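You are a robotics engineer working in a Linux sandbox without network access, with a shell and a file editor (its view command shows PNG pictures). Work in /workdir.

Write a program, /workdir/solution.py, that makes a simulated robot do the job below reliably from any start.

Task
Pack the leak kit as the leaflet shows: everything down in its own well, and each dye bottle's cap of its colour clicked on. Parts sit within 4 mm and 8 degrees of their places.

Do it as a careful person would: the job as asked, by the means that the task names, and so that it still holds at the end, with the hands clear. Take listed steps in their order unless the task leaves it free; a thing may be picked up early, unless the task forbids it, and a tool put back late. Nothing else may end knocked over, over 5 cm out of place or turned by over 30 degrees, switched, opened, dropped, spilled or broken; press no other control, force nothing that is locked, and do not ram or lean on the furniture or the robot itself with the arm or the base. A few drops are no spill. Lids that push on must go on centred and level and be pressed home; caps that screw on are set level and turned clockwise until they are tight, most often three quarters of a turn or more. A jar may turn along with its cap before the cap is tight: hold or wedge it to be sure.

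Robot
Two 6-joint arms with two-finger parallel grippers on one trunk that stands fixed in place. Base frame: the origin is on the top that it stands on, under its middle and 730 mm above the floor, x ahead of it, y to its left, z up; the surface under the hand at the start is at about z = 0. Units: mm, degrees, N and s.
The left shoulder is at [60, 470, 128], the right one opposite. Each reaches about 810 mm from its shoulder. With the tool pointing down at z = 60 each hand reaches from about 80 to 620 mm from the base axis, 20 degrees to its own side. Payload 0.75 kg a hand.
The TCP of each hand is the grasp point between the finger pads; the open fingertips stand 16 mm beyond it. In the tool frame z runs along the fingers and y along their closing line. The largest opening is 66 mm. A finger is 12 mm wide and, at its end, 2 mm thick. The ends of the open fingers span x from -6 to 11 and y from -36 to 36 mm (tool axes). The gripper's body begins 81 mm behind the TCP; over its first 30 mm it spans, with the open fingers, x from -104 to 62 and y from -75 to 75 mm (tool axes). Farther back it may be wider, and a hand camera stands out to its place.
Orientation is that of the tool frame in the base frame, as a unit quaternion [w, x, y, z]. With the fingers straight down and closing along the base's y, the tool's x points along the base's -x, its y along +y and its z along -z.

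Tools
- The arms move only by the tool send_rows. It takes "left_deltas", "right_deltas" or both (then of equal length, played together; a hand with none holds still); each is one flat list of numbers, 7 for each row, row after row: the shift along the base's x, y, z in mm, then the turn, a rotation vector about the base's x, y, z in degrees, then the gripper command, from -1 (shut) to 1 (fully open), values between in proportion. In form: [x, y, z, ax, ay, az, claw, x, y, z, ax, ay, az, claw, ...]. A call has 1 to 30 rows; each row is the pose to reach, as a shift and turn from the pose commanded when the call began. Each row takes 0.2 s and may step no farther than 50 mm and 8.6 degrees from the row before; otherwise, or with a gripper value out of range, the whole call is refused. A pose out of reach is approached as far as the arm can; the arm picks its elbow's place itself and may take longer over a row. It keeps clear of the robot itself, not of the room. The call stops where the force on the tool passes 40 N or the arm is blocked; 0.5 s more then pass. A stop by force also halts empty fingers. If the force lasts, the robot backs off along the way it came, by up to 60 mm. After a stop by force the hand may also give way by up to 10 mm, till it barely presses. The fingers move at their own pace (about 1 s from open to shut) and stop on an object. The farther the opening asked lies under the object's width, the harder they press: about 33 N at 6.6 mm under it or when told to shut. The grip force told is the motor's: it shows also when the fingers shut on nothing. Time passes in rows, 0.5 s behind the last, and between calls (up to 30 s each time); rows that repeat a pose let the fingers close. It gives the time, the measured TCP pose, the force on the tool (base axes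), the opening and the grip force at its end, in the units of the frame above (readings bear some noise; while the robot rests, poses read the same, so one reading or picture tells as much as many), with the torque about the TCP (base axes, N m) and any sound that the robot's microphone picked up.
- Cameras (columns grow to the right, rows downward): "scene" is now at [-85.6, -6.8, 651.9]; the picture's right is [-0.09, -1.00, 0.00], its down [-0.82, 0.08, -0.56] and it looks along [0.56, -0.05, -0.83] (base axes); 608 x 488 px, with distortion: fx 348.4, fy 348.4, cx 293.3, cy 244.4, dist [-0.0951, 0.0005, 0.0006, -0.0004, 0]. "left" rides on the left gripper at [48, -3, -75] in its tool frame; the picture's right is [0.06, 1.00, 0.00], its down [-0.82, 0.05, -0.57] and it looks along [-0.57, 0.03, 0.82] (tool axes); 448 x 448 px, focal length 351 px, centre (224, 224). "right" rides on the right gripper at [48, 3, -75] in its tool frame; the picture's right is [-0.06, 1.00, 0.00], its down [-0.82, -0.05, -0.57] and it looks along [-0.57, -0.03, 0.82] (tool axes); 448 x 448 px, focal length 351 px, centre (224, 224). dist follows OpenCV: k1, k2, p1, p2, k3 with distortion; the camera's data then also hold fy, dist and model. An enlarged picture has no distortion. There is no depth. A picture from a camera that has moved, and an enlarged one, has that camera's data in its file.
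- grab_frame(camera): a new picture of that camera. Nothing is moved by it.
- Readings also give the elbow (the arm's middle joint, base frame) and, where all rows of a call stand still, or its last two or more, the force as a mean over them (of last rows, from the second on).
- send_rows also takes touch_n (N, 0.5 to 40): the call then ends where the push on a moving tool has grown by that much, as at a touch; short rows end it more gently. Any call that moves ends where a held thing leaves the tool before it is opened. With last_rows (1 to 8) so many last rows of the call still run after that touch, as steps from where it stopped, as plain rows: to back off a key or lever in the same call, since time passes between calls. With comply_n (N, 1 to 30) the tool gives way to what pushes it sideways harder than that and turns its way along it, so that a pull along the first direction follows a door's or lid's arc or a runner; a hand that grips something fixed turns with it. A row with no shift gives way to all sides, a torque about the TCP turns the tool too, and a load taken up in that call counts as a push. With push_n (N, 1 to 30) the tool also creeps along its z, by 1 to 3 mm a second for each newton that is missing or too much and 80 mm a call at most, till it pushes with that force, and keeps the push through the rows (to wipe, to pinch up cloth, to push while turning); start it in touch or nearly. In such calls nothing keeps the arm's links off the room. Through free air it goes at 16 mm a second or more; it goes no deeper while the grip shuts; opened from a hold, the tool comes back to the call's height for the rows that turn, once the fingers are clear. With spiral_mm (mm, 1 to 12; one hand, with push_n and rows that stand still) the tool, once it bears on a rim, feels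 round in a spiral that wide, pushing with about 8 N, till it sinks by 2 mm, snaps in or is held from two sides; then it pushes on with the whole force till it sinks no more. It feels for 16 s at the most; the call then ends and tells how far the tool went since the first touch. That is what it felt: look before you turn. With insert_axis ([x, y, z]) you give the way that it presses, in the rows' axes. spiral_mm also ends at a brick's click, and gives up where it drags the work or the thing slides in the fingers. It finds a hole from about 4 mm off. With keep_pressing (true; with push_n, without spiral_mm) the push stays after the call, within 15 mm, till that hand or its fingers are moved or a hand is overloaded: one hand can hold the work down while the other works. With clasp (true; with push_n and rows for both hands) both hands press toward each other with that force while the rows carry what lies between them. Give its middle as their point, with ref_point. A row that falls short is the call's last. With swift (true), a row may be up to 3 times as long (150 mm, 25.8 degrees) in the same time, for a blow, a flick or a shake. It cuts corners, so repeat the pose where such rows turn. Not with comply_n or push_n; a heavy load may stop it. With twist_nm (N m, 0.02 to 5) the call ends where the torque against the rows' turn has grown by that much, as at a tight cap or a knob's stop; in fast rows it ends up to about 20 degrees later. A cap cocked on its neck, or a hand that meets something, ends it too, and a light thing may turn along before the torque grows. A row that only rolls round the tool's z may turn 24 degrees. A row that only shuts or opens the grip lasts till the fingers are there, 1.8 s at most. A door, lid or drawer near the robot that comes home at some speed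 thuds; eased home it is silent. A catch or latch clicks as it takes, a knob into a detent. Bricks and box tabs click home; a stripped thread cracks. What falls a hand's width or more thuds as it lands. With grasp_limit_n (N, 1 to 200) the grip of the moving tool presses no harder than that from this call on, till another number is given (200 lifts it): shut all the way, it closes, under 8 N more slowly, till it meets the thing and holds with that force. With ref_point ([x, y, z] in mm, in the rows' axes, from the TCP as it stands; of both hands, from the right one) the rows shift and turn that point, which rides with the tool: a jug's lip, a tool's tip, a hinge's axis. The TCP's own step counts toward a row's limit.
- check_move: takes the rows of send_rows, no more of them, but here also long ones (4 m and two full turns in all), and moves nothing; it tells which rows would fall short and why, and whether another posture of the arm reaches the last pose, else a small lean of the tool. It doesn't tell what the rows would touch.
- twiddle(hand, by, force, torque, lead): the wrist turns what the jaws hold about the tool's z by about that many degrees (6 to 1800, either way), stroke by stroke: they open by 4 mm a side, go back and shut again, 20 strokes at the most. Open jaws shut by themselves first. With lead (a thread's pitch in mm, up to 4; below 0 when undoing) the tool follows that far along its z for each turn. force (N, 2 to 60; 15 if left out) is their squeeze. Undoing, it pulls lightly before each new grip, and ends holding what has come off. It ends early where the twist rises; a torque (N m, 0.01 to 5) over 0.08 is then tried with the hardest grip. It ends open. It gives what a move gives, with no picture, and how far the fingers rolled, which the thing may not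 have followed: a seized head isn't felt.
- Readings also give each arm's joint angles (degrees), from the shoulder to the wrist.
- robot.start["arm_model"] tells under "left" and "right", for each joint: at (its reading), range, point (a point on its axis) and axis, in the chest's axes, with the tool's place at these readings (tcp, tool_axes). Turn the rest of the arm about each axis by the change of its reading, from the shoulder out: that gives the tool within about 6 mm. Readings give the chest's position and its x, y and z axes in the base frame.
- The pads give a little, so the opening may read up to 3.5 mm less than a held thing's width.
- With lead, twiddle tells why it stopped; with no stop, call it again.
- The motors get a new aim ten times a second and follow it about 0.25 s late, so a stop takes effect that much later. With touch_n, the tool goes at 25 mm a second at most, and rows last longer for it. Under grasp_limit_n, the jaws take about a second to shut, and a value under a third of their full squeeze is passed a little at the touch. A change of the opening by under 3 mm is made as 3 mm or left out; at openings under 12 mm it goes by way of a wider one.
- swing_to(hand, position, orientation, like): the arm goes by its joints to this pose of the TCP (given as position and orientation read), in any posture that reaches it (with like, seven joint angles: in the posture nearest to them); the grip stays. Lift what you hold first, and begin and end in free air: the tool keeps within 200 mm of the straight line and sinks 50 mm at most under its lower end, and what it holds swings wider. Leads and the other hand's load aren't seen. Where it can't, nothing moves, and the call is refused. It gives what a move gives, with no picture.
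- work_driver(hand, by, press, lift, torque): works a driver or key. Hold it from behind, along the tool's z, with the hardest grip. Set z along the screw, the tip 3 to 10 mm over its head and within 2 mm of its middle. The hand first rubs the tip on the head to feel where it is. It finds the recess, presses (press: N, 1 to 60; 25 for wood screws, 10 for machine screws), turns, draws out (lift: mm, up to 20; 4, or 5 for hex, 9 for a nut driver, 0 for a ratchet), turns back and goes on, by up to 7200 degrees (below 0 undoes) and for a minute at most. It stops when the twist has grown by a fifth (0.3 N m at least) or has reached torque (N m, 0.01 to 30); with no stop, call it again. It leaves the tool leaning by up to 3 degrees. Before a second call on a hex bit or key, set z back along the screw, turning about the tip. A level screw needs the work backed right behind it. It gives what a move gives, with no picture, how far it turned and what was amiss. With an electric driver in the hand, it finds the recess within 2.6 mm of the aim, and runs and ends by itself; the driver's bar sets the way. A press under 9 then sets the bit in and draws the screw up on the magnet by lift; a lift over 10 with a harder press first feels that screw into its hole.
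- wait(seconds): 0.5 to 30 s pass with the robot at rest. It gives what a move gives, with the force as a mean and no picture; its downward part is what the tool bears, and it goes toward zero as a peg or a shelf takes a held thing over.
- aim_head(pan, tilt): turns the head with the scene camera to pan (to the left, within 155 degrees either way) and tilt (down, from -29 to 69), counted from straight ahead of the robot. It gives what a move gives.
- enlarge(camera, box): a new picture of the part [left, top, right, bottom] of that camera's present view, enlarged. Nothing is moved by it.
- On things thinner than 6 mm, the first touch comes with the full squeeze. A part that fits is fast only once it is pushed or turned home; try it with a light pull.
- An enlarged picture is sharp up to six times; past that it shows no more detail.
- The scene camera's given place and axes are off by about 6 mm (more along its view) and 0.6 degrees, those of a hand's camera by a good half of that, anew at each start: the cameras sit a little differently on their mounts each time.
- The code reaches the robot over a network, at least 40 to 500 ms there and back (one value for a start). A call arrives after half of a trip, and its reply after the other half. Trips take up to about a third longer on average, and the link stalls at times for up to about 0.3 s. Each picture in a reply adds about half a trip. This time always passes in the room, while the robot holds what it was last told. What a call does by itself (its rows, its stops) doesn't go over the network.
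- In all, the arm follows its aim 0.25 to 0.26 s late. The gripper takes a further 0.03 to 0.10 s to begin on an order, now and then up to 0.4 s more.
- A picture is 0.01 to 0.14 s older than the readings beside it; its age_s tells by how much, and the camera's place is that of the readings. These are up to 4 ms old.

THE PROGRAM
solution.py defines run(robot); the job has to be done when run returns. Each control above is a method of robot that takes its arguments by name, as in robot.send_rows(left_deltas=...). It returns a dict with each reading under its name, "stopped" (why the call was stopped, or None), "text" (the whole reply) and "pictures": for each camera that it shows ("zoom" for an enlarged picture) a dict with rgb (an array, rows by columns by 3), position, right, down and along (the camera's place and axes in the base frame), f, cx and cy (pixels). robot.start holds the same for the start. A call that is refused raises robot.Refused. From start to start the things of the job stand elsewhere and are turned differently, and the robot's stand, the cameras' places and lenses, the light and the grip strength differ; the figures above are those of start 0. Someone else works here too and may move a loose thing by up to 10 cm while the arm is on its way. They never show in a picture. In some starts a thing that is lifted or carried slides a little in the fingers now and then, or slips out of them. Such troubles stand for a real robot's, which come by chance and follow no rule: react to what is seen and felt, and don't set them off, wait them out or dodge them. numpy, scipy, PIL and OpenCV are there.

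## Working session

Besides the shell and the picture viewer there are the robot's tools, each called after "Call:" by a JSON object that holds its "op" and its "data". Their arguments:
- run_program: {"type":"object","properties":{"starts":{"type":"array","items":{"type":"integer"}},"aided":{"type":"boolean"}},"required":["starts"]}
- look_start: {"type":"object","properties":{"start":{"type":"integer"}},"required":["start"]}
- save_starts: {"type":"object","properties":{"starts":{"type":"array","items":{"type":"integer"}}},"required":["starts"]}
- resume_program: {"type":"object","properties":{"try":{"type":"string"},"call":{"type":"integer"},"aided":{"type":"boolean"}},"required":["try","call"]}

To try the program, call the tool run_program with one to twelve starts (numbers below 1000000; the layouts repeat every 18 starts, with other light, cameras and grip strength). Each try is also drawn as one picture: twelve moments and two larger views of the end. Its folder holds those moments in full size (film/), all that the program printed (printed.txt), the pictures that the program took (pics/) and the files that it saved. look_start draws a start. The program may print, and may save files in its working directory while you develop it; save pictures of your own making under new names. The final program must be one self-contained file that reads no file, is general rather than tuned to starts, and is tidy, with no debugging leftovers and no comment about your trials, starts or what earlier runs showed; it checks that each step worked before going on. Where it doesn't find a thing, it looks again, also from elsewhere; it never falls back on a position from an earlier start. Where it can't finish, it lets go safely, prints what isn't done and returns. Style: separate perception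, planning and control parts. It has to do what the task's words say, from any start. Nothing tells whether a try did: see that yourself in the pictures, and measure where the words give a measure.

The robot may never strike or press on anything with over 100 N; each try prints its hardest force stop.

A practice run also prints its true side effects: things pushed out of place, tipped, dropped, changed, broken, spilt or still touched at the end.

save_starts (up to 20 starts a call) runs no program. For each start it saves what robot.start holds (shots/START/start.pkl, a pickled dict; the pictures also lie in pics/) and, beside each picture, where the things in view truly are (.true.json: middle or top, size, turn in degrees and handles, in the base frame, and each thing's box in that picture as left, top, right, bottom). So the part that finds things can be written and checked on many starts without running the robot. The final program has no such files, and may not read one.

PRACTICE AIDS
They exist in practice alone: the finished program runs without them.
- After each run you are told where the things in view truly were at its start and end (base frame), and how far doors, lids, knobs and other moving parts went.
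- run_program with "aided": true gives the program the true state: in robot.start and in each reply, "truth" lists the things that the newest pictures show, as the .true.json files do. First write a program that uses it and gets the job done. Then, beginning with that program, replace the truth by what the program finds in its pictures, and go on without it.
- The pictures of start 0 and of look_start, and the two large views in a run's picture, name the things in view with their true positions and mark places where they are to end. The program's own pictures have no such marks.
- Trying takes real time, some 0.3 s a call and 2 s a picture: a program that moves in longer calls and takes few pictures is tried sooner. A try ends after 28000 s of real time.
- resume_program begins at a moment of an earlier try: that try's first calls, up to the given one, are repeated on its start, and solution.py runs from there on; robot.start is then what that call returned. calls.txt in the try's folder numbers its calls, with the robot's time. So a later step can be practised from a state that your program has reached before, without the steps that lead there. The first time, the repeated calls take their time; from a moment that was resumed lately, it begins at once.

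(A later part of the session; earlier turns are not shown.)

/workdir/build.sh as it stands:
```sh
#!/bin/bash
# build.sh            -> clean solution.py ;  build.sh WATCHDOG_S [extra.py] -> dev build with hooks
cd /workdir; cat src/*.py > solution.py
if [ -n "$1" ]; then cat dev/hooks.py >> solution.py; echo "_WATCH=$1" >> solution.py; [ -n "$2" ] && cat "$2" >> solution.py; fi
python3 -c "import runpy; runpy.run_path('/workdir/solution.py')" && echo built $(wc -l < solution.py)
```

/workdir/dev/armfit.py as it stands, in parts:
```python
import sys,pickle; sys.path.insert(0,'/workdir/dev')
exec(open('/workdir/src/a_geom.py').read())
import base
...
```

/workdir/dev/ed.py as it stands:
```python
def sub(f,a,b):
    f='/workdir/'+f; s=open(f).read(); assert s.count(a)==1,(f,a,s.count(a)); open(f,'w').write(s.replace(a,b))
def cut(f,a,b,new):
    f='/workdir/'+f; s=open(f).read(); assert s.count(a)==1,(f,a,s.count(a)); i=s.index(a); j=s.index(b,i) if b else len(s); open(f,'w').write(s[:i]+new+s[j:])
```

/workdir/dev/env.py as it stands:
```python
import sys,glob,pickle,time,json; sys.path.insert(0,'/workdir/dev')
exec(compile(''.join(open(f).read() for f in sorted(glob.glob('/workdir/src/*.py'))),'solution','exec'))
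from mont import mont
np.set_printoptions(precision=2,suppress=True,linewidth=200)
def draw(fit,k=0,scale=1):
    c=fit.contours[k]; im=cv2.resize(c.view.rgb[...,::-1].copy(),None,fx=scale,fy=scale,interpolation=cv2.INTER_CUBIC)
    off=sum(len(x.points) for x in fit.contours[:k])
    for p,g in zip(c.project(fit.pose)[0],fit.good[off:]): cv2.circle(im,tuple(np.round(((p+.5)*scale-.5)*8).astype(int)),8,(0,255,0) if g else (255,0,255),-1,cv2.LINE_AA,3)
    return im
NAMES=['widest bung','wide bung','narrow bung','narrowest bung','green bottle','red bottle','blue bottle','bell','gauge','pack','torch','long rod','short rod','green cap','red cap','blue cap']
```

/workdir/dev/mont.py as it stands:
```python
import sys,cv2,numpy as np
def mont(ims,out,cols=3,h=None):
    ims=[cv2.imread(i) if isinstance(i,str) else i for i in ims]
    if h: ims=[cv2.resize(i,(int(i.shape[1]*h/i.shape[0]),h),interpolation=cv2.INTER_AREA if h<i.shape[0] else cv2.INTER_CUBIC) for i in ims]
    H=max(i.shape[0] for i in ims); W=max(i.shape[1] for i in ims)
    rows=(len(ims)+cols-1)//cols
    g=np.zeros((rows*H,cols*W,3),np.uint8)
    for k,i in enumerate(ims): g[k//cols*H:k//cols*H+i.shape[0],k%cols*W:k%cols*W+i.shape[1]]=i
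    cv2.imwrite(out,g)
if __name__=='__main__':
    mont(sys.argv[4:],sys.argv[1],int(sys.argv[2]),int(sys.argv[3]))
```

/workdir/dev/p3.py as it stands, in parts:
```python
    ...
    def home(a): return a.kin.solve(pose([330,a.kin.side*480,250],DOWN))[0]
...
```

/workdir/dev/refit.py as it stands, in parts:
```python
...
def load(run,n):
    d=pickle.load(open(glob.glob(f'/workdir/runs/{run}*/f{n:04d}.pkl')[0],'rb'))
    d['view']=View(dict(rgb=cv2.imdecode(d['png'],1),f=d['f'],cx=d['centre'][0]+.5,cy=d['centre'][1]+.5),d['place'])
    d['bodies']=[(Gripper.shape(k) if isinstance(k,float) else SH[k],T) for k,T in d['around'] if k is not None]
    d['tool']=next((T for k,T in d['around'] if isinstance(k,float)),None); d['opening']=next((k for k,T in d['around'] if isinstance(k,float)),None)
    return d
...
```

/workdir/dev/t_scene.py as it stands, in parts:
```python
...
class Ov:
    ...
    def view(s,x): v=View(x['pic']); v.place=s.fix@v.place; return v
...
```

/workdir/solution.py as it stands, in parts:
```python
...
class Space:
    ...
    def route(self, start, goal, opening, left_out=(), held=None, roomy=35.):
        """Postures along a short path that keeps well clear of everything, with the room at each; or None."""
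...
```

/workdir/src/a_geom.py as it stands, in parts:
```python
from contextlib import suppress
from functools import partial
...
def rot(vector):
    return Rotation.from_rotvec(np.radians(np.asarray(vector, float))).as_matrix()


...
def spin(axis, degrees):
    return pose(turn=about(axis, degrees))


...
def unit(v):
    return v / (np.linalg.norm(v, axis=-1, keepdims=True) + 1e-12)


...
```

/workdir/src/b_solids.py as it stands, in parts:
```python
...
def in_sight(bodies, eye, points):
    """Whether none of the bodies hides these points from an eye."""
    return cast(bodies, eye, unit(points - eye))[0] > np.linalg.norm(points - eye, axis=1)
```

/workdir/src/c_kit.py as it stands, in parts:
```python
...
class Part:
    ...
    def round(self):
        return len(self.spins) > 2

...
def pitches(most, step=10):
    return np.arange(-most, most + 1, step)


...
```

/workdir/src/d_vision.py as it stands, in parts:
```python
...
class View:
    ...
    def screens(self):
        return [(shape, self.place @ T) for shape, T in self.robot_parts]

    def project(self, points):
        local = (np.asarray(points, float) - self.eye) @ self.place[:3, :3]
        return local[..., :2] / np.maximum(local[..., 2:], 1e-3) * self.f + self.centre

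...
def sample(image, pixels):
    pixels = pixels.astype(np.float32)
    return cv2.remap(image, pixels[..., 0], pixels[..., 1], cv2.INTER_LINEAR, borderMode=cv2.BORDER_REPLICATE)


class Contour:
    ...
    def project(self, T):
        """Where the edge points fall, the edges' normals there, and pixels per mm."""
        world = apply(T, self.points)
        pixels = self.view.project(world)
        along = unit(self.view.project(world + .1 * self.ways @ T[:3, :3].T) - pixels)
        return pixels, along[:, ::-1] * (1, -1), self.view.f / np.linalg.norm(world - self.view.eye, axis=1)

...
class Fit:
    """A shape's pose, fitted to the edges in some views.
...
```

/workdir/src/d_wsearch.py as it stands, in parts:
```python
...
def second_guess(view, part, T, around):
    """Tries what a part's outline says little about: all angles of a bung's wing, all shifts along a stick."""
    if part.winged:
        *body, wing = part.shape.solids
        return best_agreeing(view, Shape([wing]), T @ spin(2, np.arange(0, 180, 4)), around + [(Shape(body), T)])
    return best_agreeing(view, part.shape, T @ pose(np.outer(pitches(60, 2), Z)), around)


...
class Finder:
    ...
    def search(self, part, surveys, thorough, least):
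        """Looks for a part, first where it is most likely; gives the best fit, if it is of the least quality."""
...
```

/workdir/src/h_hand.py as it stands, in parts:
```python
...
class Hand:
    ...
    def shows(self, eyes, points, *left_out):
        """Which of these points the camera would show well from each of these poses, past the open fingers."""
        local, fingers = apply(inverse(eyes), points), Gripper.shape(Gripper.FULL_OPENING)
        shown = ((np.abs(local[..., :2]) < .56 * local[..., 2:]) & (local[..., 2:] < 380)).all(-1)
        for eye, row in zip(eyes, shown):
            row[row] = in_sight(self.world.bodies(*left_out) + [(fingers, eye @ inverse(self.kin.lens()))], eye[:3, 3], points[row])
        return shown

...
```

```bash
cd /workdir && cat src/d_wsearch.py
```

```text
# ======================================================================================
# Perception: searching pictures for the case, the leaflet and the parts
# ======================================================================================

PLAIN = [PAINT[name] for name in ('mat', 'foam', 'table')]


class Survey:
    """A view at half its size, with how well the known bodies explain each of its pixels."""

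    def __init__(self, view, bodies, small_things=True):
        self.view, self.small_things, (width, height) = view, small_things, view.size // 2
        self.pixels = 2 * grid(range(width), range(height)) + .5
        self.rays = view.rays(self.pixels).reshape(-1, 3)
        self.depth, self.paint, _ = (a.reshape(height, width) for a in cast(bodies + view.screens(), view.eye, self.rays))
        small = cv2.resize(view.rgb[:2 * height, :2 * width], (int(width), int(height)), interpolation=cv2.INTER_AREA)
        self.tones, plain = tones(small), np.isin(self.paint, PLAIN)
        self.misfits, self.known = {}, np.where(self.paint == PAINT['unknown'], 3, 6).astype(np.float32)
        if small_things:
            span = np.clip(30 * view.f / np.median(np.minimum(self.depth, 1000)), 8, 100)
            usual = tones(cv2.medianBlur(small, 2 * int(span) + 1))
            self.known = np.minimum(self.known, (((self.tones - usual) / np.float32([.05, .07, .11])) ** 2).sum(-1))
        plain = plain if (self.paint == PAINT['mat']).mean() < .03 else self.paint == PAINT['mat']
        if plain.any():
            self.tones -= np.median(self.tones[plain] - PAINT_TONES[self.paint[plain]], 0)
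        self.explain(self.paint)
        self.known[self.paint == PAINT['finger']] = 0

    def misfit(self, paint):
        """How unlike a paint each pixel is; shade and glare make a colour paler, but keep its hue."""
        if paint not in self.misfits:
            tone = PAINT_TONES[paint]
            strength, hue = np.linalg.norm(tone[:2]), unit(tone[:2])
            axes = np.array([np.r_[hue, 0] / (.12 + .25 * strength), np.r_[-hue[1], hue[0], 0] / (.06 + .08 * strength), Z / .27])
            axes *= 2 if paint in PLAIN else 1
            self.misfits[paint] = np.minimum((((self.tones - tone) @ axes.T.astype(np.float32)) ** 2).sum(-1), 9)
        return self.misfits[paint]

    def explain(self, paints):
        for paint in np.unique(paints[paints >= 0]):
            near = cv2.dilate((paints == paint).astype(np.uint8), np.ones((3, 3), np.uint8)) > 0
            self.known[near] = np.minimum(self.known, self.misfit(paint))[near]

    def add(self, shape, T):
        """Takes one more body as known, with all that lies within its outline."""
        depth, paint, _ = (a.reshape(self.depth.shape) for a in cast([(shape, T)], self.view.eye, self.rays))
        inside = depth < self.depth
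        self.explain(np.where(inside, paint, -1))
        self.known[inside], self.depth[inside] = 0, depth[inside]

    def unexplained(self, points, size):
        """Whether anything that is not yet known shows at these points, or within size of them."""
        pixels = self.view.project(points)
        span = int(size * self.view.f / np.median(np.linalg.norm(points - self.view.eye, axis=1)) / 2) + 1
        u, v = np.clip(pixels / 2, 0, self.view.size // 2 - 1).astype(int).T
        return self.view.shows(pixels, 8) & (cv2.blur(self.known, (span, span))[v, u] >= 1.2 * self.small_things - 1e-3)

    def sweep(self, shape, T, shifts):
        """How much better the pixels are explained with the shape at T moved by each of the shifts, less what stays
        unexplained round its outline."""
        view, middles = self.view, apply(T, [shape.middle])[0] + shifts
        far = ((middles - view.eye) @ view.place[:3, 2:3]).astype(np.float32)
        size = np.sort(shape.high - shape.low)
        steps = np.arange(-1.3 * shape.reach, 1.3 * shape.reach, np.sqrt(size[1] * size[2]) / 11) * 1.2 * view.f / far.mean()
        offsets = grid(steps, steps).reshape(-1, 2).astype(np.float32)
        depth, paints, which = cast([(shape, shifted(T, shifts.mean(0)))], view.eye,
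                                    view.rays(view.project(middles.mean(0)) + offsets))
        inside = which == 0
        ring = cv2.dilate(inside.astype(np.uint8).reshape(len(steps), -1), np.ones((3, 3), np.uint8)).ravel() > inside
        centres = view.project(middles).astype(np.float32)

        def cells(mask):
            return tuple(np.clip((centres[:, k:k + 1] + far.mean() / far * offsets[mask, k]) / 2 + .25, 0,
                                 self.known.shape[1 - k] - 1).astype(np.int32) for k in (1, 0))

        kinds, layer, counts = np.unique(paints[inside], return_inverse=True, return_counts=True)
        v, u = cells(inside)
        gains = np.array([self.known - self.misfit(paint) for paint in kinds])[layer, v, u]
        weights = counts[layer] ** -.5 / np.sqrt(counts).sum()
        if not self.small_things:
            return gains @ weights
        away = np.linalg.norm(middles - view.eye, axis=1)[:, None] + depth[inside] - np.linalg.norm(middles.mean(0) - view.eye)
        stray = (self.known * np.where(self.paint == PAINT['unknown'], .12, .4))[cells(ring)].mean(1)
        return (gains * (self.depth[v, u] > away - 12)) @ weights - stray


def likely_poses(surveys, shape, poses, places, count, apart):
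    """The best (score, pose, view) triples for a shape at these poses moved to these places, some way apart."""
    found, middle = [], places + apply(poses[0], [shape.middle])[0] * Z
    nearest = np.argmin([survey.view.off_centre(middle) for survey in surveys], 0)
    for k, survey in enumerate(surveys):
        here = places[(nearest == k) & survey.unexplained(middle, shape.reach)]
        bearings = np.round(unit(here - survey.view.eye) @ (3.5 * survey.view.place[:3, :2]) * survey.small_things) @ (1, 100)
        for patch in [here[bearings == bearing] for bearing in np.unique(bearings)]:
            for T in poses:
                scores = survey.sweep(shape, T, patch)
                for _ in range(4):
                    best = scores.argmax()
                    found.append((scores[best], shifted(T, patch[best]), survey.view))
                    scores[np.linalg.norm(patch - patch[best], axis=1) < apart] = -np.inf
    found.sort(key=lambda triple: -triple[0])
    kept = []
    for triple in found[:400]:
        near = [other for other in kept if np.linalg.norm(apply(other[1] - triple[1], [shape.middle])) < apart]
        if len(kept) < count and len(near) < 3 and all(np.abs(other[1] - triple[1])[:3, :3].max() > .3 for other in near):
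            kept.append(triple)
    return kept


class Overview:
    """The scene camera, its pose set right by the case that stands level on the mat."""

    def __init__(self, robot, arms):
        self.robot, self.arms, self.fix, self.whole = robot, arms, np.eye(4), None

    def aim(self, pan):
        self.robot.aim_head(pan=float(pan), tilt=50.)
        self.whole = self.robot.grab_frame(camera='scene')['pictures']['scene']

    def look(self, centre, radius):
        """An enlarged view of what lies within radius of a point."""
        whole = View(self.whole)
        local = (np.asarray(centre) - whole.eye) @ whole.place[:3, :3]
        flat, (k1, k2) = local[:2] / local[2], self.whole['dist'][:2]
        half = np.minimum(radius / local[2] * whole.f * whole.size / whole.size[1], whole.size / 2 - 1)
        middle = flat * (1 + k1 * (flat @ flat) + k2 * (flat @ flat) ** 2) * whole.f + whole.centre
        middle = np.clip(middle, half, whole.size - half)
        view = View(self.robot.enlarge(camera='scene', box=np.r_[middle - half, middle + half].tolist())['pictures']['zoom'])
        view.place = self.fix @ view.place
        return view.screen(self.arms())


RESTING, ASKEW = np.array([6, 6, 1, 1, 1, 12.]), np.array([6, 6, 6, 12, 12, 12.])


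def best_agreeing(view, shape, poses, around):
    """That of the poses at which the shape's edges agree best with the view."""
    def agreement(T):
        contour = Contour(view, shape, T, around + view.screens())
        if not len(contour.points):
            return 0
        pixels, normals, scale = contour.project(T)
        strength = contour.strength(pixels, normals, np.array([-.7, 0, .7]) * np.median(scale)).max(1)
        return (np.minimum(strength, 1).sum() + 1.5) / (len(strength) + 10)

    return max(poses, key=agreement)


def second_guess(view, part, T, around):
    """Tries what a part's outline says little about: all angles of a bung's wing, all shifts along a stick."""
    if part.winged:
        *body, wing = part.shape.solids
        return best_agreeing(view, Shape([wing]), T @ spin(2, np.arange(0, 180, 4)), around + [(Shape(body), T)])
    return best_agreeing(view, part.shape, T @ pose(np.outer(pitches(60, 2), Z)), around)


def cap_cues(view, T):
    """How well a view bears out that a cap lies this way round: by the groove near its closed end, and by whether
    the end that faces the camera has a dark bore."""
    light, middle, axis = np.log(view.smooth.sum(-1) + 30), apply(T, [12 * Z])[0], T[:3, 2]
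    lean, side = unit(view.eye - middle) @ axis, unit(np.cross(axis, view.eye - middle))

    def arc(radius, degrees):
        return radius * (np.cross(side, axis) * np.cos(np.radians(degrees))[:, None] + side * np.sin(np.radians(degrees))[:, None])

    profile = sample(light, view.project(middle + arc(9.7, pitches(45, 5))[:, None] + np.outer(np.arange(4.5, 9.6, .25), axis))).mean(0)
    groove = (np.minimum(profile[:-8], profile[8:]) - profile[4:-4]).max()
    rows = np.array([arc(radius, way + pitches(25)) for radius in (7.3, 2.5) for way in (90, -90)])
    face = sample(light, view.project(middle + 12 * np.sign(lean) * axis + rows)).mean(1)
    bore = np.clip((face[:2].min() - face[2:].mean() - .35) / .15, -1, 1) * (abs(lean) > .45)
    return np.clip(groove / .02, 0, 3) - bore * np.sign(lean)


def right_way_round(fit, refit):
    """A cap's outline is much the same from both ends: turns its fit end for end if the view speaks for that."""
    other = refit(fit.pose @ turned(np.eye(4), about(0, 180), fit.shape.middle))
    gain = cap_cues(fit.views[0], other.pose) - cap_cues(fit.views[0], fit.pose)
    return other if gain + 3 * (other.quality - fit.quality) > 1 else fit


def best_fit(view, part, guess, around, spread, reach):
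    """Fits a part, with a second guess where the first may well have been far off; a cap is tried both ways round."""
    fit = Fit([view], part.shape, guess, around, spread, reach)
    if (part.winged or part.homes) and reach > 3:
        return max(fit, Fit([view], part.shape, second_guess(view, part, fit.pose, around), around, spread, 2), key=lambda fit: fit.merit)
    return right_way_round(fit, lambda T: Fit([view], part.shape, T, around, spread, 3)) if part.bottle else fit


class Finder:
    """Keeps the world's poses in step with what the scene camera shows."""

    def __init__(self, world, overview):
        self.world, self.overview = world, overview

    def search_case(self, view):
        """The best fit of the case anywhere in front of the robot."""
        world = self.world
        ground = [(world.fixtures[0], pose([460, y, FOAM_TOP])) for y in (-150, 150)]
        places = np.insert(grid(range(330, 620, 10), range(-250, 251, 10)).reshape(-1, 2), 2, FOAM_TOP, 1)
        guesses = likely_poses([Survey(view, ground, False)], world.case_shape, spin(2, np.arange(0, 360, 10)), places, 4, 40)
        return max((Fit([view], world.case_shape, T, ground, [12, 12, 8, .6, .6, 5], 20) for _, T, _ in guesses),
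                   key=lambda fit: fit.quality)

    def find_case(self):
        world, view = self.world, self.overview.look([460, 0, FOAM_TOP], 330)
        fit = self.search_case(view)
        fit = Fit([view], world.case_shape, fit.pose, [(shape, fit.pose) for shape in world.fixtures], [8, 8, 8, .6, .6, 2], 3)
        if fit.quality > .6:
            world.case = pose(np.r_[fit.pose[:2, 3], FOAM_TOP], about(2, heading(fit.pose[:3, 0])))
            self.overview.fix = world.case @ inverse(fit.pose) @ self.overview.fix
        return fit.quality > .6

    def find_leaflet(self, least):
        world, view = self.world, self.overview.look([200, 0, 80], 400)
        around, shape = world.bodies(world.leaflet_shape), world.leaflet_shape
        places = np.insert(grid(range(100, 300, 8), range(-240, 241, 8)).reshape(-1, 2), 2, 0, 1)
        guesses = likely_poses([Survey(view, around, False)], shape, spin(2, pitches(35, 5)), places, 8, 20)
        fit = max((Fit([view], shape, T, around, [15, 40, 1, .2, .2, 4], 40) for _, T, _ in guesses), key=lambda fit: fit.quality)
        if fit.quality > least:
            world.leaflet = fit.pose
        return fit.quality > least

    def find_workplace(self):
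        """Finds the case and the leaflet, turning the head if need be."""
        for pan, least in ((0, .7), (-20, .7), (20, .7), (0, .5)):
            self.overview.aim(pan)
            if self.find_case() and self.find_leaflet(least):
                return True
        return False

    def panorama(self):
        return [self.overview.look(centre, 235) for centre in apply(self.world.case, [(0, y, -20) for y in (-300, 0, 300)])]

    def follow_case(self, view):
        """If the case has been shoved, moves it in the world, and with it the mat and all that lies on them."""
        world = self.world
        fit = Fit([view], world.case_shape, world.case, world.bodies(world.case_shape), [6, 6, .1, .05, .05, 2], 10)
        if fit.quality < .5 and fit.expected > 250:
            found = self.search_case(view).pose
            guess = pose(np.r_[found[:2, 3], FOAM_TOP], about(2, heading(found[:3, 0])))
            fit = Fit([view], world.case_shape, guess, [(shape, guess) for shape in world.fixtures], [6, 6, .1, .05, .05, 2], 10)
        shove = difference(fit.pose, world.case)
        if fit.quality > .6 and fit.count > 150 and np.abs(shove * (1, 1, 0, 0, 0, 3)).max() > 1.2:
            moved = pose(world.case[:3, 3] + shove[:3] * (1, 1, 0), about(2, heading(fit.pose[:3, 0])))
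            for part in world.parts:
                if part.pose is not None and world.level(part.centre()[:2]) > 0:
                    part.pose = moved @ inverse(world.case) @ part.pose
            world.case = moved

    def review(self, parts):
        """Forgets those of these parts that are in plain view of the camera, but no longer where they were."""
        views, gone = self.panorama(), []
        self.follow_case(views[1])
        for part in parts:
            view = min(views, key=lambda view: view.off_centre(part.centre()))
            fit = Fit([view], part.shape, part.pose, self.world.bodies(part.shape), [2, 2, 1.5, 2, 2, 4], 3)
            bare = len(Contour(view, part.shape, part.pose, []).points)
            if fit.quality < .33 and fit.expected > .5 * bare:
                gone.append(part)
        for part in gone:
            self.world.lose(part)
        return gone

    def case_view(self, centre):
        """An enlarged view of a piece of the case, set right by the case itself."""
        world, view = self.world, self.overview.look(centre, 100)
        fit = Fit([view], world.case_shape, world.case, world.bodies(world.case_shape), [1.5, 1.5, .3, .03, .03, .4], 4,
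                  apply(inverse(world.case), [centre])[0])
        if fit.quality > .55:
            view.place = world.case @ inverse(fit.pose) @ view.place
        return view

    def triangulate(self, part, view):
        """Fits a part in the case to a view from the hand and one from the head together, which tell its height."""
        fit = Fit([view, self.case_view(part.centre())], part.shape, part.pose, self.world.bodies(part.shape), [2, 2, 3, 3, 3, 4], 5)
        if fit.quality > .4:
            part.pose = fit.pose

    def audit(self):
        """Forgets the places of those packed parts that plainly show out of their seats."""
        world = self.world
        self.follow_case(self.overview.look(world.case[:3, 3], 235))
        views = [self.case_view(centre) for centre in apply(world.case, [(0, y, 10) for y in (-100, 0, 100)])]
        for part in [part for part in world.parts if part.packed]:
            view = min(views, key=lambda view: view.off_centre(part.centre()))
            fit = Fit([view], part.shape, part.pose, world.bodies(part.shape), [1.5, 1.5, 2, 3, 3, 4], 5)
            seen, part.pose = part.pose, fit.pose
            if fit.expected > 30 and not (fit.quality > .4 and world.near_seat(part, 4, 3.5, 8)):
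                world.lose(part)
            else:
                part.pose = seen

    def surveys(self, views, wanted):
        """Surveys of the views in which all is known but the wanted parts."""
        world = self.world
        surveys = [Survey(view, world.bodies(*[part.shape for part in world.parts])) for view in views]
        for part in world.parts:
            for survey in surveys if part.pose is not None and part not in wanted else ():
                survey.add(part.shape, part.pose)
        return surveys

    def search_near(self, part, view):
        """Looks for a part in one view, lying in any way close to where it is thought to be."""
        places = self.world.ground(True)
        places = places[np.linalg.norm(places[:, :2] - part.centre()[:2], axis=1) < 30]
        return self.sweep_for(part, self.surveys([view], [part]), places, True, .62) if len(places) else None

    def hideouts(self):
        """Places where a lost part may lie, and how likely it is at each: near the case, and out of the head's sight."""
        places = self.world.ground(True, 10) + 8 * Z
        hidden = ~in_sight(self.world.bodies(), apply(self.overview.fix, [self.overview.whole['position']])[0], places)
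        return places, (.04 + hidden) / (1 + (np.linalg.norm(places - self.world.case[:3, 3], axis=1) / 250) ** 2)

    def inventory(self, views, thorough, hopeful=False):
        """Searches the views for the parts whose place isn't known: the surest finds first, to rule out their looks,
        and if hopeful also poor ones."""
        world, surveys = self.world, self.surveys(views, [])
        found = []
        for least in (.68, .55, .42)[:2 + hopeful]:
            for part in sorted(world.missing(), key=lambda part: part.drab):
                fit = self.search(part, surveys, thorough, least)
                if fit:
                    part.pose, found = world.out_of_wall(part, fit.pose), found + [part]
                    for survey in surveys:
                        survey.add(part.shape, part.pose)
        return found

    def search(self, part, surveys, thorough, least):
        """Looks for a part, first where it is most likely; gives the best fit, if it is of the least quality."""
        world, around = self.world, self.world.bodies(part.shape)
        hunches = [(world.case @ home, [1.5, 5, 1, 1, 1, 1.5], least - .2 if part.last is None else .6) for home in part.homes]
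        if part.last is not None:
            seats = [world.seat(part)] if part.bottle is None or part.bottle.pose is not None else []
            hunches += [(T, [3, 3, 4, 4, 4, 6], max(least, .6)) for T in seats + [part.last]]
        for T, spread, enough in hunches:
            view = min((survey.view for survey in surveys), key=lambda view: view.off_centre(T[:3, 3]))
            fit = Fit([view], part.shape, T, around, spread, 6)
            if fit.quality - part.doubt(fit.pose) > enough and fit.count > 25:
                return fit
        return self.sweep_for(part, surveys, world.ground(thorough), thorough, least)

    def sweep_for(self, part, surveys, places, thorough, least):
        """The same at these places, for a part that rests as usual or, if thorough, in any way."""
        guesses, around = [], self.world.bodies(part.shape)
        for rest in part.rests if thorough else part.rests[:part.usual]:
            poses = spin(2, part.headings(rest, 20)) @ rest
            guesses += likely_poses(surveys, part.shape, poses, places, 6 if least > .6 else 12, 15)
        best, merit = None, 0
        for score, T, view in sorted(guesses, key=lambda triple: -triple[0])[:8 if least > .6 else 16]:
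            for spread in [RESTING, ASKEW][:1 + thorough] if score > -1.5 and score / 8 + .9 > merit else ():
                fit = Fit([view], part.shape, T, around, spread, 8)
                quality = fit.quality - part.doubt(fit.pose)
                if quality > (least if score > 0 else .78) and fit.count > 15 and quality + score / 8 - .1 * (spread is ASKEW) > merit:
                    best, merit = fit, quality + score / 8 - .1 * (spread is ASKEW)
        return best

    def inspect(self, part):
        """Sharpens a part's pose in an enlarged view."""
        view = self.overview.look(part.centre(), 95)
        fit = best_fit(view, part, part.pose, self.world.bodies(part.shape), [3, 3, 1, 3, 3, 8], 4)
        if fit.quality > .45:
            part.pose = self.world.out_of_wall(part, fit.pose)
```

```bash
cd /workdir && grep -E "fit torch" runs/031_start37/log.txt runs/031_start38/log.txt | cut -c1-90; cat > dev/v.py <<'E'
import cv2,json,numpy as np
ims=[]
for k in range(18):
    im=cv2.imread(f'/workdir/shots/{k}/pics/000_scene.png'); T=json.load(open(f'/workdir/shots/{k}/pics/000_scene.true.json'))['things']
    b=[t for t in T if 'case' in t['name']]
    if not b: print(k,'no case'); continue
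    box=b[0]['box']; x,y=int((box[0]+box[2])/2),int((box[1]+box[3])/2)
    ims.append(cv2.resize(im[y-42:y+32,x-65:x+65],None,fx=2,fy=2,interpolation=cv2.INTER_CUBIC))
while len(ims)%5: ims.append(ims[0]*0)
cv2.imwrite('/workdir/tmp/cases.png',np.vstack([np.hstack(ims[i:i+5]) for i in range(0,len(ims),5)]))
E
python3 dev/v.py
```

```text
runs/031_start37/log.txt:  11 #18    fit torch d7 q0.75/161 [ 0.2  0.4  0.1  0.2 -0.   0.3
runs/031_start37/log.txt: 656 #494    fit torch d183 q0.83/141 [-1.9 -0.9  0.1  0.3  0.  -
runs/031_start37/log.txt: 658 #496    fit torch d184 q0.86/132 [-0.2  0.4 -0.1 -0.2  0.  -
runs/031_start37/log.txt: 697 #530    fit torch d194 q0.85/143 [ 1.4 -2.3  0.5 -0.2  0.  -
runs/031_start38/log.txt:  12 #18    fit torch d7 q0.77/158 [0.1 0.3 0.  1.3 0.  1.4]
runs/031_start38/log.txt: 660 #412    fit torch d142 q0.84/139 [-1.7 -0.8 -0.   0.2  0.  -
runs/031_start38/log.txt: 663 #414    fit torch d143 q0.85/137 [ 0.1  0.4  0.7 -0.3  0.  -
runs/031_start38/log.txt: 713 #452    fit torch d153 q0.87/139 [ 1.5 -1.3  0.6  0.   0.  -
0 no case
1 no case
2 no case
3 no case
4 no case
5 no case
6 no case
7 no case
8 no case
9 no case
10 no case
11 no case
12 no case
13 no case
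14 no case
15 no case
16 no case
17 no caseTraceback (most recent call last):
  File "/workdir/dev/v.py", line 10, in <module>
    cv2.imwrite('/workdir/tmp/cases.png',np.vstack([np.hstack(ims[i:i+5]) for i in range(0,len(ims),5)]))
                                         ~~~~~~~~~^^^^^^^^^^^^^^^^^^^^^^^^^^^^^^^^^^^^^^^^^^^^^^^^^^^^^^
    return _nx.concatenate(arrs, 0, dtype=dtype, casting=casting)
           ~~~~~~~~~~~~~~~^^^^^^^^^^^^^^^^^^^^^^^^^^^^^^^^^^^^^^^
ValueError: need at least one array to concatenate
```

```bash
cd /workdir && cat > dev/v.py <<'E'
import cv2,glob,numpy as np
ims={}
for d in sorted(glob.glob('/workdir/runs/023_*')+glob.glob('/workdir/runs/024_*')+glob.glob('/workdir/runs/031_*')):
    k=int(d.split('start')[1])%18; fs=sorted(glob.glob(d+'/pics/*zoom*.png'))
    if len(fs)>3: ims[k]=fs[3]
print(sorted(ims),list(ims.values())[0])
out=[]
for k in sorted(ims):
    im=cv2.imread(ims[k]); im=cv2.resize(im[120:400,110:500],None,fx=.64,fy=.64,interpolation=cv2.INTER_AREA); cv2.putText(im,str(k),(3,14),0,.5,(255,255,255),1); out.append(im)
while len(out)%5: out.append(out[0]*0)
cv2.imwrite('/workdir/tmp/cases.png',np.vstack([np.hstack(out[i:i+5]) for i in range(0,len(out),5)]))
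E
python3 dev/v.py; python3 dev/mont.py tmp/torch.png 3 400 runs/031_start37/d0184.jpg runs/031_start37/d0194.jpg runs/031_start38/d0143.jpg; ls runs/031_start37 | grep -v "^[df][0-9]"; ls runs/031_start37/pics | head -8
```

```text
[0, 1, 2, 3, 4, 5, 6, 7, 8, 9, 11, 12, 13, 14, 15, 16, 17] /workdir/runs/024_start29/pics/012_zoom.png
calls.txt
film
film.png
log.txt
moves.pkl
pics
printed.txt
solution.py
000_left.json
000_left.png
000_right.json
000_right.png
000_scene.json
000_scene.png
008_scene.json
008_scene.png
```

View /workdir/tmp/cases.png

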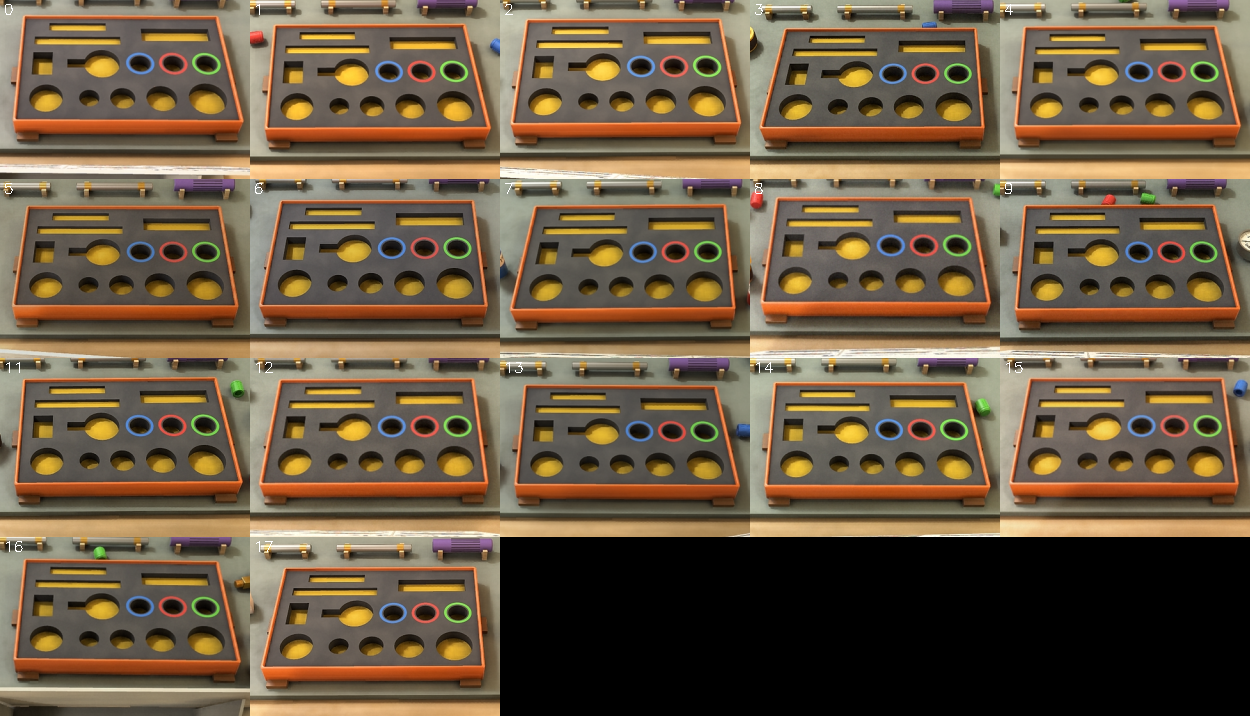

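View /workdir/tmp/torch.png

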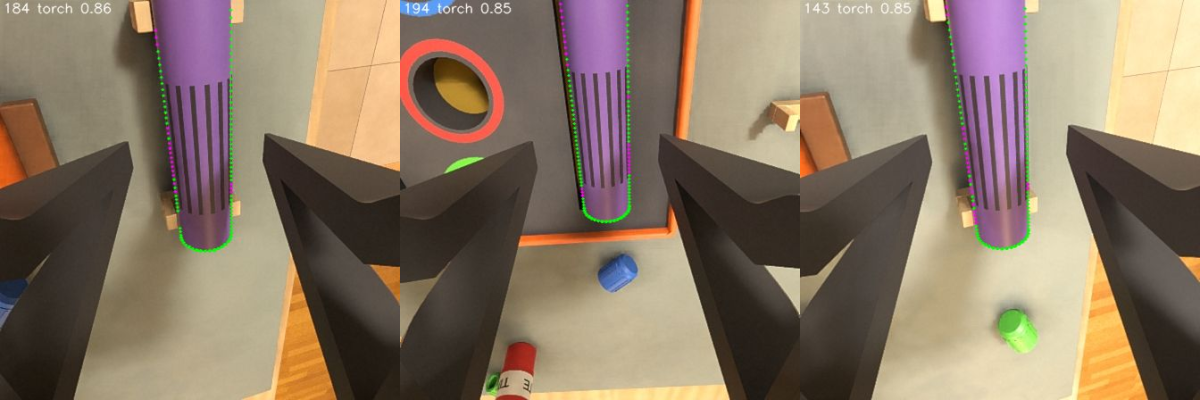

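```bash
cd /workdir && sed -n 1,75p src/d_vision.py; grep -n "def in_sight" -A8 src/b_solids.py; cat dev/refit.py | head -30
```

```text
# ======================================================================================
# Perception: pictures, and fitting shapes to their edges
# ======================================================================================

def tones(rgb):
    """Colours as (red against green, yellow against blue, brightness), all blind to the light's strength."""
    log = np.log(np.asarray(rgb, np.float32) + 20)
    return log @ np.array([[.9, .45, .2], [-.9, .45, .2], [0, -.9, .2]], np.float32)


PAINT_TONES = tones(list(PAINTS.values()))
PALE, SHINY, DULL = (np.isin(list(PAINTS), names) for names in (
    ['white', 'card', 'carton', 'unknown'], ['steel', 'grey', 'zinc'], ['foam', 'wall']))


class View:
    """A picture without distortion, and the pose of its camera (x right, y down, z along the view)."""

    def __init__(self, picture, place=None):
        self.rgb, self.f = picture['rgb'], picture['f']
        self.centre = np.array([picture['cx'], picture['cy']]) - .5
        self.size = np.array(self.rgb.shape[1::-1])
        if place is None:
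            axes = np.array([picture[k] for k in ('right', 'down', 'along')]).T
            place = pose(picture['position'], Rotation.from_matrix(axes).as_matrix())
        self.place, self.robot_parts = place, []
        self.smooth = cv2.GaussianBlur(self.rgb.astype(np.float32), (0, 0), .7)
        self.tones = np.dstack([tones(self.smooth), np.clip((self.smooth[..., 1] - 215) / 25, 0, 1)])  # the last is glare

    @property
    def eye(self):
        return self.place[:3, 3]

    def screen(self, bodies):
        """Notes the parts of the robot that may be in the camera's way."""
        self.robot_parts = [(shape, inverse(self.place) @ T) for shape, T in bodies]
        return self

    def screens(self):
        return [(shape, self.place @ T) for shape, T in self.robot_parts]

    def project(self, points):
        local = (np.asarray(points, float) - self.eye) @ self.place[:3, :3]
        return local[..., :2] / np.maximum(local[..., 2:], 1e-3) * self.f + self.centre

    def rays(self, pixels):
        flat = (np.asarray(pixels, float) - self.centre) / self.f
        return unit(np.concatenate([flat, np.ones_like(flat[..., :1])], -1)) @ self.place[:3, :3].T

    def off_centre(self, points):
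        return np.abs(self.project(points) / self.size - .5).max(-1)

    def shows(self, pixels, margin=3):
        return ((pixels > margin) & (pixels < self.size - 1 - margin)).all(-1)


def sample(image, pixels):
    pixels = pixels.astype(np.float32)
    return cv2.remap(image, pixels[..., 0], pixels[..., 1], cv2.INTER_LINEAR, borderMode=cv2.BORDER_REPLICATE)


class Contour:
    """The edges of a shape that should show in a view, each with the change of tone expected across it."""

    def __init__(self, view, shape, T, around, most=700):
        self.view = view
        points, ways = shape.edges((view.eye - T[:3, 3]) @ T[:3, :3])
        keep = np.flatnonzero(view.shows(view.project(apply(T, points))))
        keep = keep[::len(keep) // (2 * most) + 1]
        self.points, self.ways = points[keep], ways[keep]
        pixels, normals, scale = self.project(T)
        step = normals * np.maximum(.45 * scale, 1.1)[:, None]
        depth, paint, which = (a.reshape(2, -1) for a in cast(
274:def in_sight(bodies, eye, points):
275-    """Whether none of the bodies hides these points from an eye."""
276-    return cast(bodies, eye, unit(points - eye))[0] > np.linalg.norm(points - eye, axis=1)
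from env import *
W=World(); SH={p.name:p.shape for p in W.parts}; SH['case']=W.case_shape; SH['leaflet']=W.leaflet_shape; SH.update(enumerate(W.fixtures)); PART={p.name:p for p in W.parts}
def load(run,n):
    d=pickle.load(open(glob.glob(f'/workdir/runs/{run}*/f{n:04d}.pkl')[0],'rb'))
    d['view']=View(dict(rgb=cv2.imdecode(d['png'],1),f=d['f'],cx=d['centre'][0]+.5,cy=d['centre'][1]+.5),d['place'])
    d['bodies']=[(Gripper.shape(k) if isinstance(k,float) else SH[k],T) for k,T in d['around'] if k is not None]
    d['tool']=next((T for k,T in d['around'] if isinstance(k,float)),None); d['opening']=next((k for k,T in d['around'] if isinstance(k,float)),None)
    return d
def every(run): return sorted(int(f[-8:-4]) for f in glob.glob(f'/workdir/runs/{run}*/f*.pkl'))
def crop(view,im,centre,mm,size=400,scale=1):
    c=view.project(centre)*scale; h=mm*view.f/np.linalg.norm(centre-view.eye)*scale; s=size/2/h
    return cv2.warpAffine(im,np.array([[s,0,size/2-s*c[0]],[0,s,size/2-s*c[1]]]),(size,size),flags=cv2.INTER_CUBIC)
def tile(ims,cols=4):
    ims=list(ims)+[ims[0]*0]*(-len(ims)%cols); cv2.imwrite('/workdir/tmp/m.png',np.vstack([np.hstack(ims[k:k+cols]) for k in range(0,len(ims),cols)]))
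def truth_of(d):
    p=PART[d['shape']]; c=apply(d['pose'],[p.shape.middle])[0]
    return min([t for t in d['truth'] if t['name'].split()[-1]==p.name.split()[-1]],key=lambda t:np.linalg.norm(t['centre']-c))
def index(*runs):
    out=[]
    for r in runs:
        for n in every(r):
            d=pickle.load(open(glob.glob(f'/workdir/runs/{r}*/f{n:04d}.pkl')[0],'rb'))
            out.append((r,n,d['shape'],d['tag'],any(isinstance(k,float) for k,T in d['around']),d['args'][2]))
    return out
```

```bash
cd /workdir/dev && python3 - <<'E'
from ed import *
sub('src/d_wsearch.py','''def best_fit(view, part, guess, around, spread, reach):
    """Fits a part, with a second guess where the first may well have been far off; a cap is tried both ways round."""
    fit = Fit([view], part.shape, guess, around, spread, reach)
    if (part.winged or part.homes) and reach > 3:
        return max(fit, Fit([view], part.shape, second_guess(view, part, fit.pose, around), around, spread, 2), key=lambda fit: fit.merit)
''','''def rib_cue(view, T, around):
    """How well a view bears out that the torch lies this way round: by the dark ribs, which reach closer to one end."""
    facing = unit(np.cross(np.cross(T[:3, 2], view.eye - T[:3, 3]), T[:3, 2]))
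    arc = 12 * rot(np.outer(pitches(45, 3), T[:3, 2])) @ facing
    bands = [(T[:3, 3] + arc[:, None] + np.outer(end * np.arange(28, 35), T[:3, 2])).reshape(-1, 3) for end in (1, -1)]
    shown = np.all([view.shows(view.project(band)) & in_sight(around + view.screens(), view.eye, band) for band in bands], 0)
    plain, ribbed = np.log(sample(view.smooth.sum(-1) + 30, view.project(bands)))
    return (plain - ribbed)[shown].mean() if shown.mean() > .6 else 0


def best_fit(view, part, guess, around, spread, reach):
    """Fits a part, with a second guess where the first may well have been far off, and the right way round."""
    fit = Fit([view], part.shape, guess, around, spread, reach)
    if (part.winged or part.homes) and reach > 3:
        fit = max(fit, Fit([view], part.shape, second_guess(view, part, fit.pose, around), around, spread, 2), key=lambda fit: fit.merit)
    if part.name == 'torch' and fit.quality > .6 and rib_cue(view, fit.pose, around) < -.08:
        fit = Fit([view], part.shape, fit.pose @ spin(0, 180), around, spread, 2)
''')
E
cat > v.py <<'E'
from refit import *
import re
prof=[]
for f in sorted(glob.glob('/workdir/runs/031_*/log.txt')+glob.glob('/workdir/runs/024_*/log.txt')):
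    run=f.split('/')[3]; out=[]
    for l in open(f):
        m=re.search(r'fit torch d(\d+) q([\d.]+)',l)
        if m:
            d=load(run,int(m[1])); v=d['view']; T=d['pose']; out.append('%s%.2f'%('h' if d['tool'] is not None else 's',rib_cue(v,T,d['bodies'])))
            if d['tool'] is None:
                facing=unit(np.cross(np.cross(T[:3,2],v.eye-T[:3,3]),T[:3,2])); arc=12*rot(np.outer(pitches(45,3),T[:3,2]))@facing
                p=np.log(sample(v.smooth.sum(-1)+30,v.project(T[:3,3]+arc[:,None]+np.outer(np.arange(-48,49,3),T[:3,2])))).mean(0); prof.append(p-p.mean())
    print(run,*out)
print(np.c_[np.arange(-48,49,3),100*np.mean(prof,0)].round().astype(int).T)
E
timeout 300 python3 v.py
```

```text
024_start19 s0.08 h0.11 h0.46 h0.28
024_start21 s0.05 h0.19 h0.17 h0.73 h0.25
024_start24 s0.09 h0.11 h0.33 h0.33
024_start26 s0.07 h0.14 h0.49 h0.29
024_start29 s0.09 h0.12 h0.44 h0.29
024_start30 s0.06 h0.14 h0.44 h0.32
024_start32 s0.09 h0.11 h0.37 h0.25 h0.27
024_start33 s0.08 h0.09 h0.38 h0.32 h0.33
024_start34 s0.08 h0.12 h0.40 h0.25
024_start54 s0.10 h0.08 h0.38 h0.20 h0.20
031_start37 s0.09 h0.10 h0.49 h0.31
031_start38 s0.07 h0.06 h0.36 h0.19
031_start39 s0.06 h0.14 h0.62 h0.25
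031_start40 s0.08 h0.09 h0.27 h0.22
031_start41 s0.06 h0.19 h0.50 h0.27 h0.28
031_start42 s0.08 h0.00 h0.39 h0.20
031_start43 s0.06 h0.13 h0.38 h0.23 h0.21
031_start45 s0.08 h0.08 h0.41 h0.26
031_start49 s0.07 h0.13 h0.45 h0.32
031_start50 s0.08 h0.08 h0.35 h0.21
[[-48 -45 -42 -39 -36 -33 -30 -27 -24 -21 -18 -15 -12  -9  -6  -3   0   3   6   9  12  15  18  21  24  27  30  33  36  39  42  45  48]
 [  9   9  13  13  13   9  -4 -11 -11 -11 -11 -11 -11 -11 -11 -11 -11 -11 -11 -11 -11 -11 -11   9  10  10   9   9  15  14  15  10  11]]
```

```bash
cd /workdir/dev && python3 - <<'E'
from ed import *
sub('src/d_wsearch.py','end * np.arange(28, 35)','end * np.arange(20, 28)')
sub('src/d_wsearch.py','''    plain, ribbed = np.log(sample(view.smooth.sum(-1) + 30, view.project(bands)))
    return (plain - ribbed)[shown].mean() if shown.mean() > .6 else 0
''','''    light = np.log(sample(view.smooth.sum(-1) + 30, view.project(bands))).reshape(2, len(arc), -1).mean(-1)
    plain, ribbed = np.median(np.abs(np.diff(light, 2)), axis=1)
    return np.log((ribbed + .004) / (plain + .004)) if shown.mean() > .9 else 0
''')
sub('src/d_wsearch.py','pitches(45, 3), T[:3, 2]','pitches(48, 6), T[:3, 2]')
sub('src/d_wsearch.py','around) < -.08:','around) < -.8:')
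E
timeout 300 python3 v.py | head -20
```

```text
024_start19 s2.45 h1.62 h1.18 h2.54
024_start21 s3.10 h2.24 h2.19 h2.36 h2.34
024_start24 s2.49 h1.86 h1.67 h3.46
024_start26 s2.33 h1.60 h1.09 h3.30
024_start29 s2.84 h1.69 h1.72 h1.65
024_start30 s2.17 h1.79 h1.16 h2.61
024_start32 s2.80 h1.88 h1.53 h2.96 h3.16
024_start33 s2.28 h2.21 h1.48 h2.63 h2.79
024_start34 s2.43 h2.15 h1.53 h2.62
024_start54 s2.70 h1.74 h1.54 h1.67 h0.94
031_start37 s2.88 h1.86 h1.56 h2.69
031_start38 s1.91 h1.17 h0.99 h2.24
031_start39 s2.32 h1.61 h1.76 h2.36
031_start40 s2.65 h1.94 h1.40 h2.52
031_start41 s1.87 h1.57 h1.53 h1.88 h2.35
031_start42 s2.21 h2.18 h1.60 h2.11
031_start43 s2.66 h2.03 h1.85 h2.72 h1.74
031_start45 s2.43 h1.20 h1.14 h2.75
031_start49 s2.31 h1.80 h1.06 h3.71
031_start50 s2.37 h1.54 h1.12 h2.26
```

```bash
cd /workdir/dev && python3 - <<'E'
from ed import *
sub('src/a_geom.py','from contextlib import suppress','''"""Packs the leak kit in the leaflet's order: bungs; pellet pack, gauge and bell; rods and torch; bottles; their caps.

Perception fits the shapes of the case and the parts to the edges in the pictures. Planning chooses the arm, the grasp,
a stopover where one grasp won't do, and a free route. Control calibrates each arm on the case, lines every grasp and
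every insertion up by the hand's camera, and presses bungs and caps home. Each part is looked at once it has been let
go, and a part that has slipped or been moved is searched for anew.
"""
from contextlib import suppress''')
E
cd /workdir && ./build.sh 4500 && cp solution.py tmp/sol_032.py
```

```text
built 2670
```

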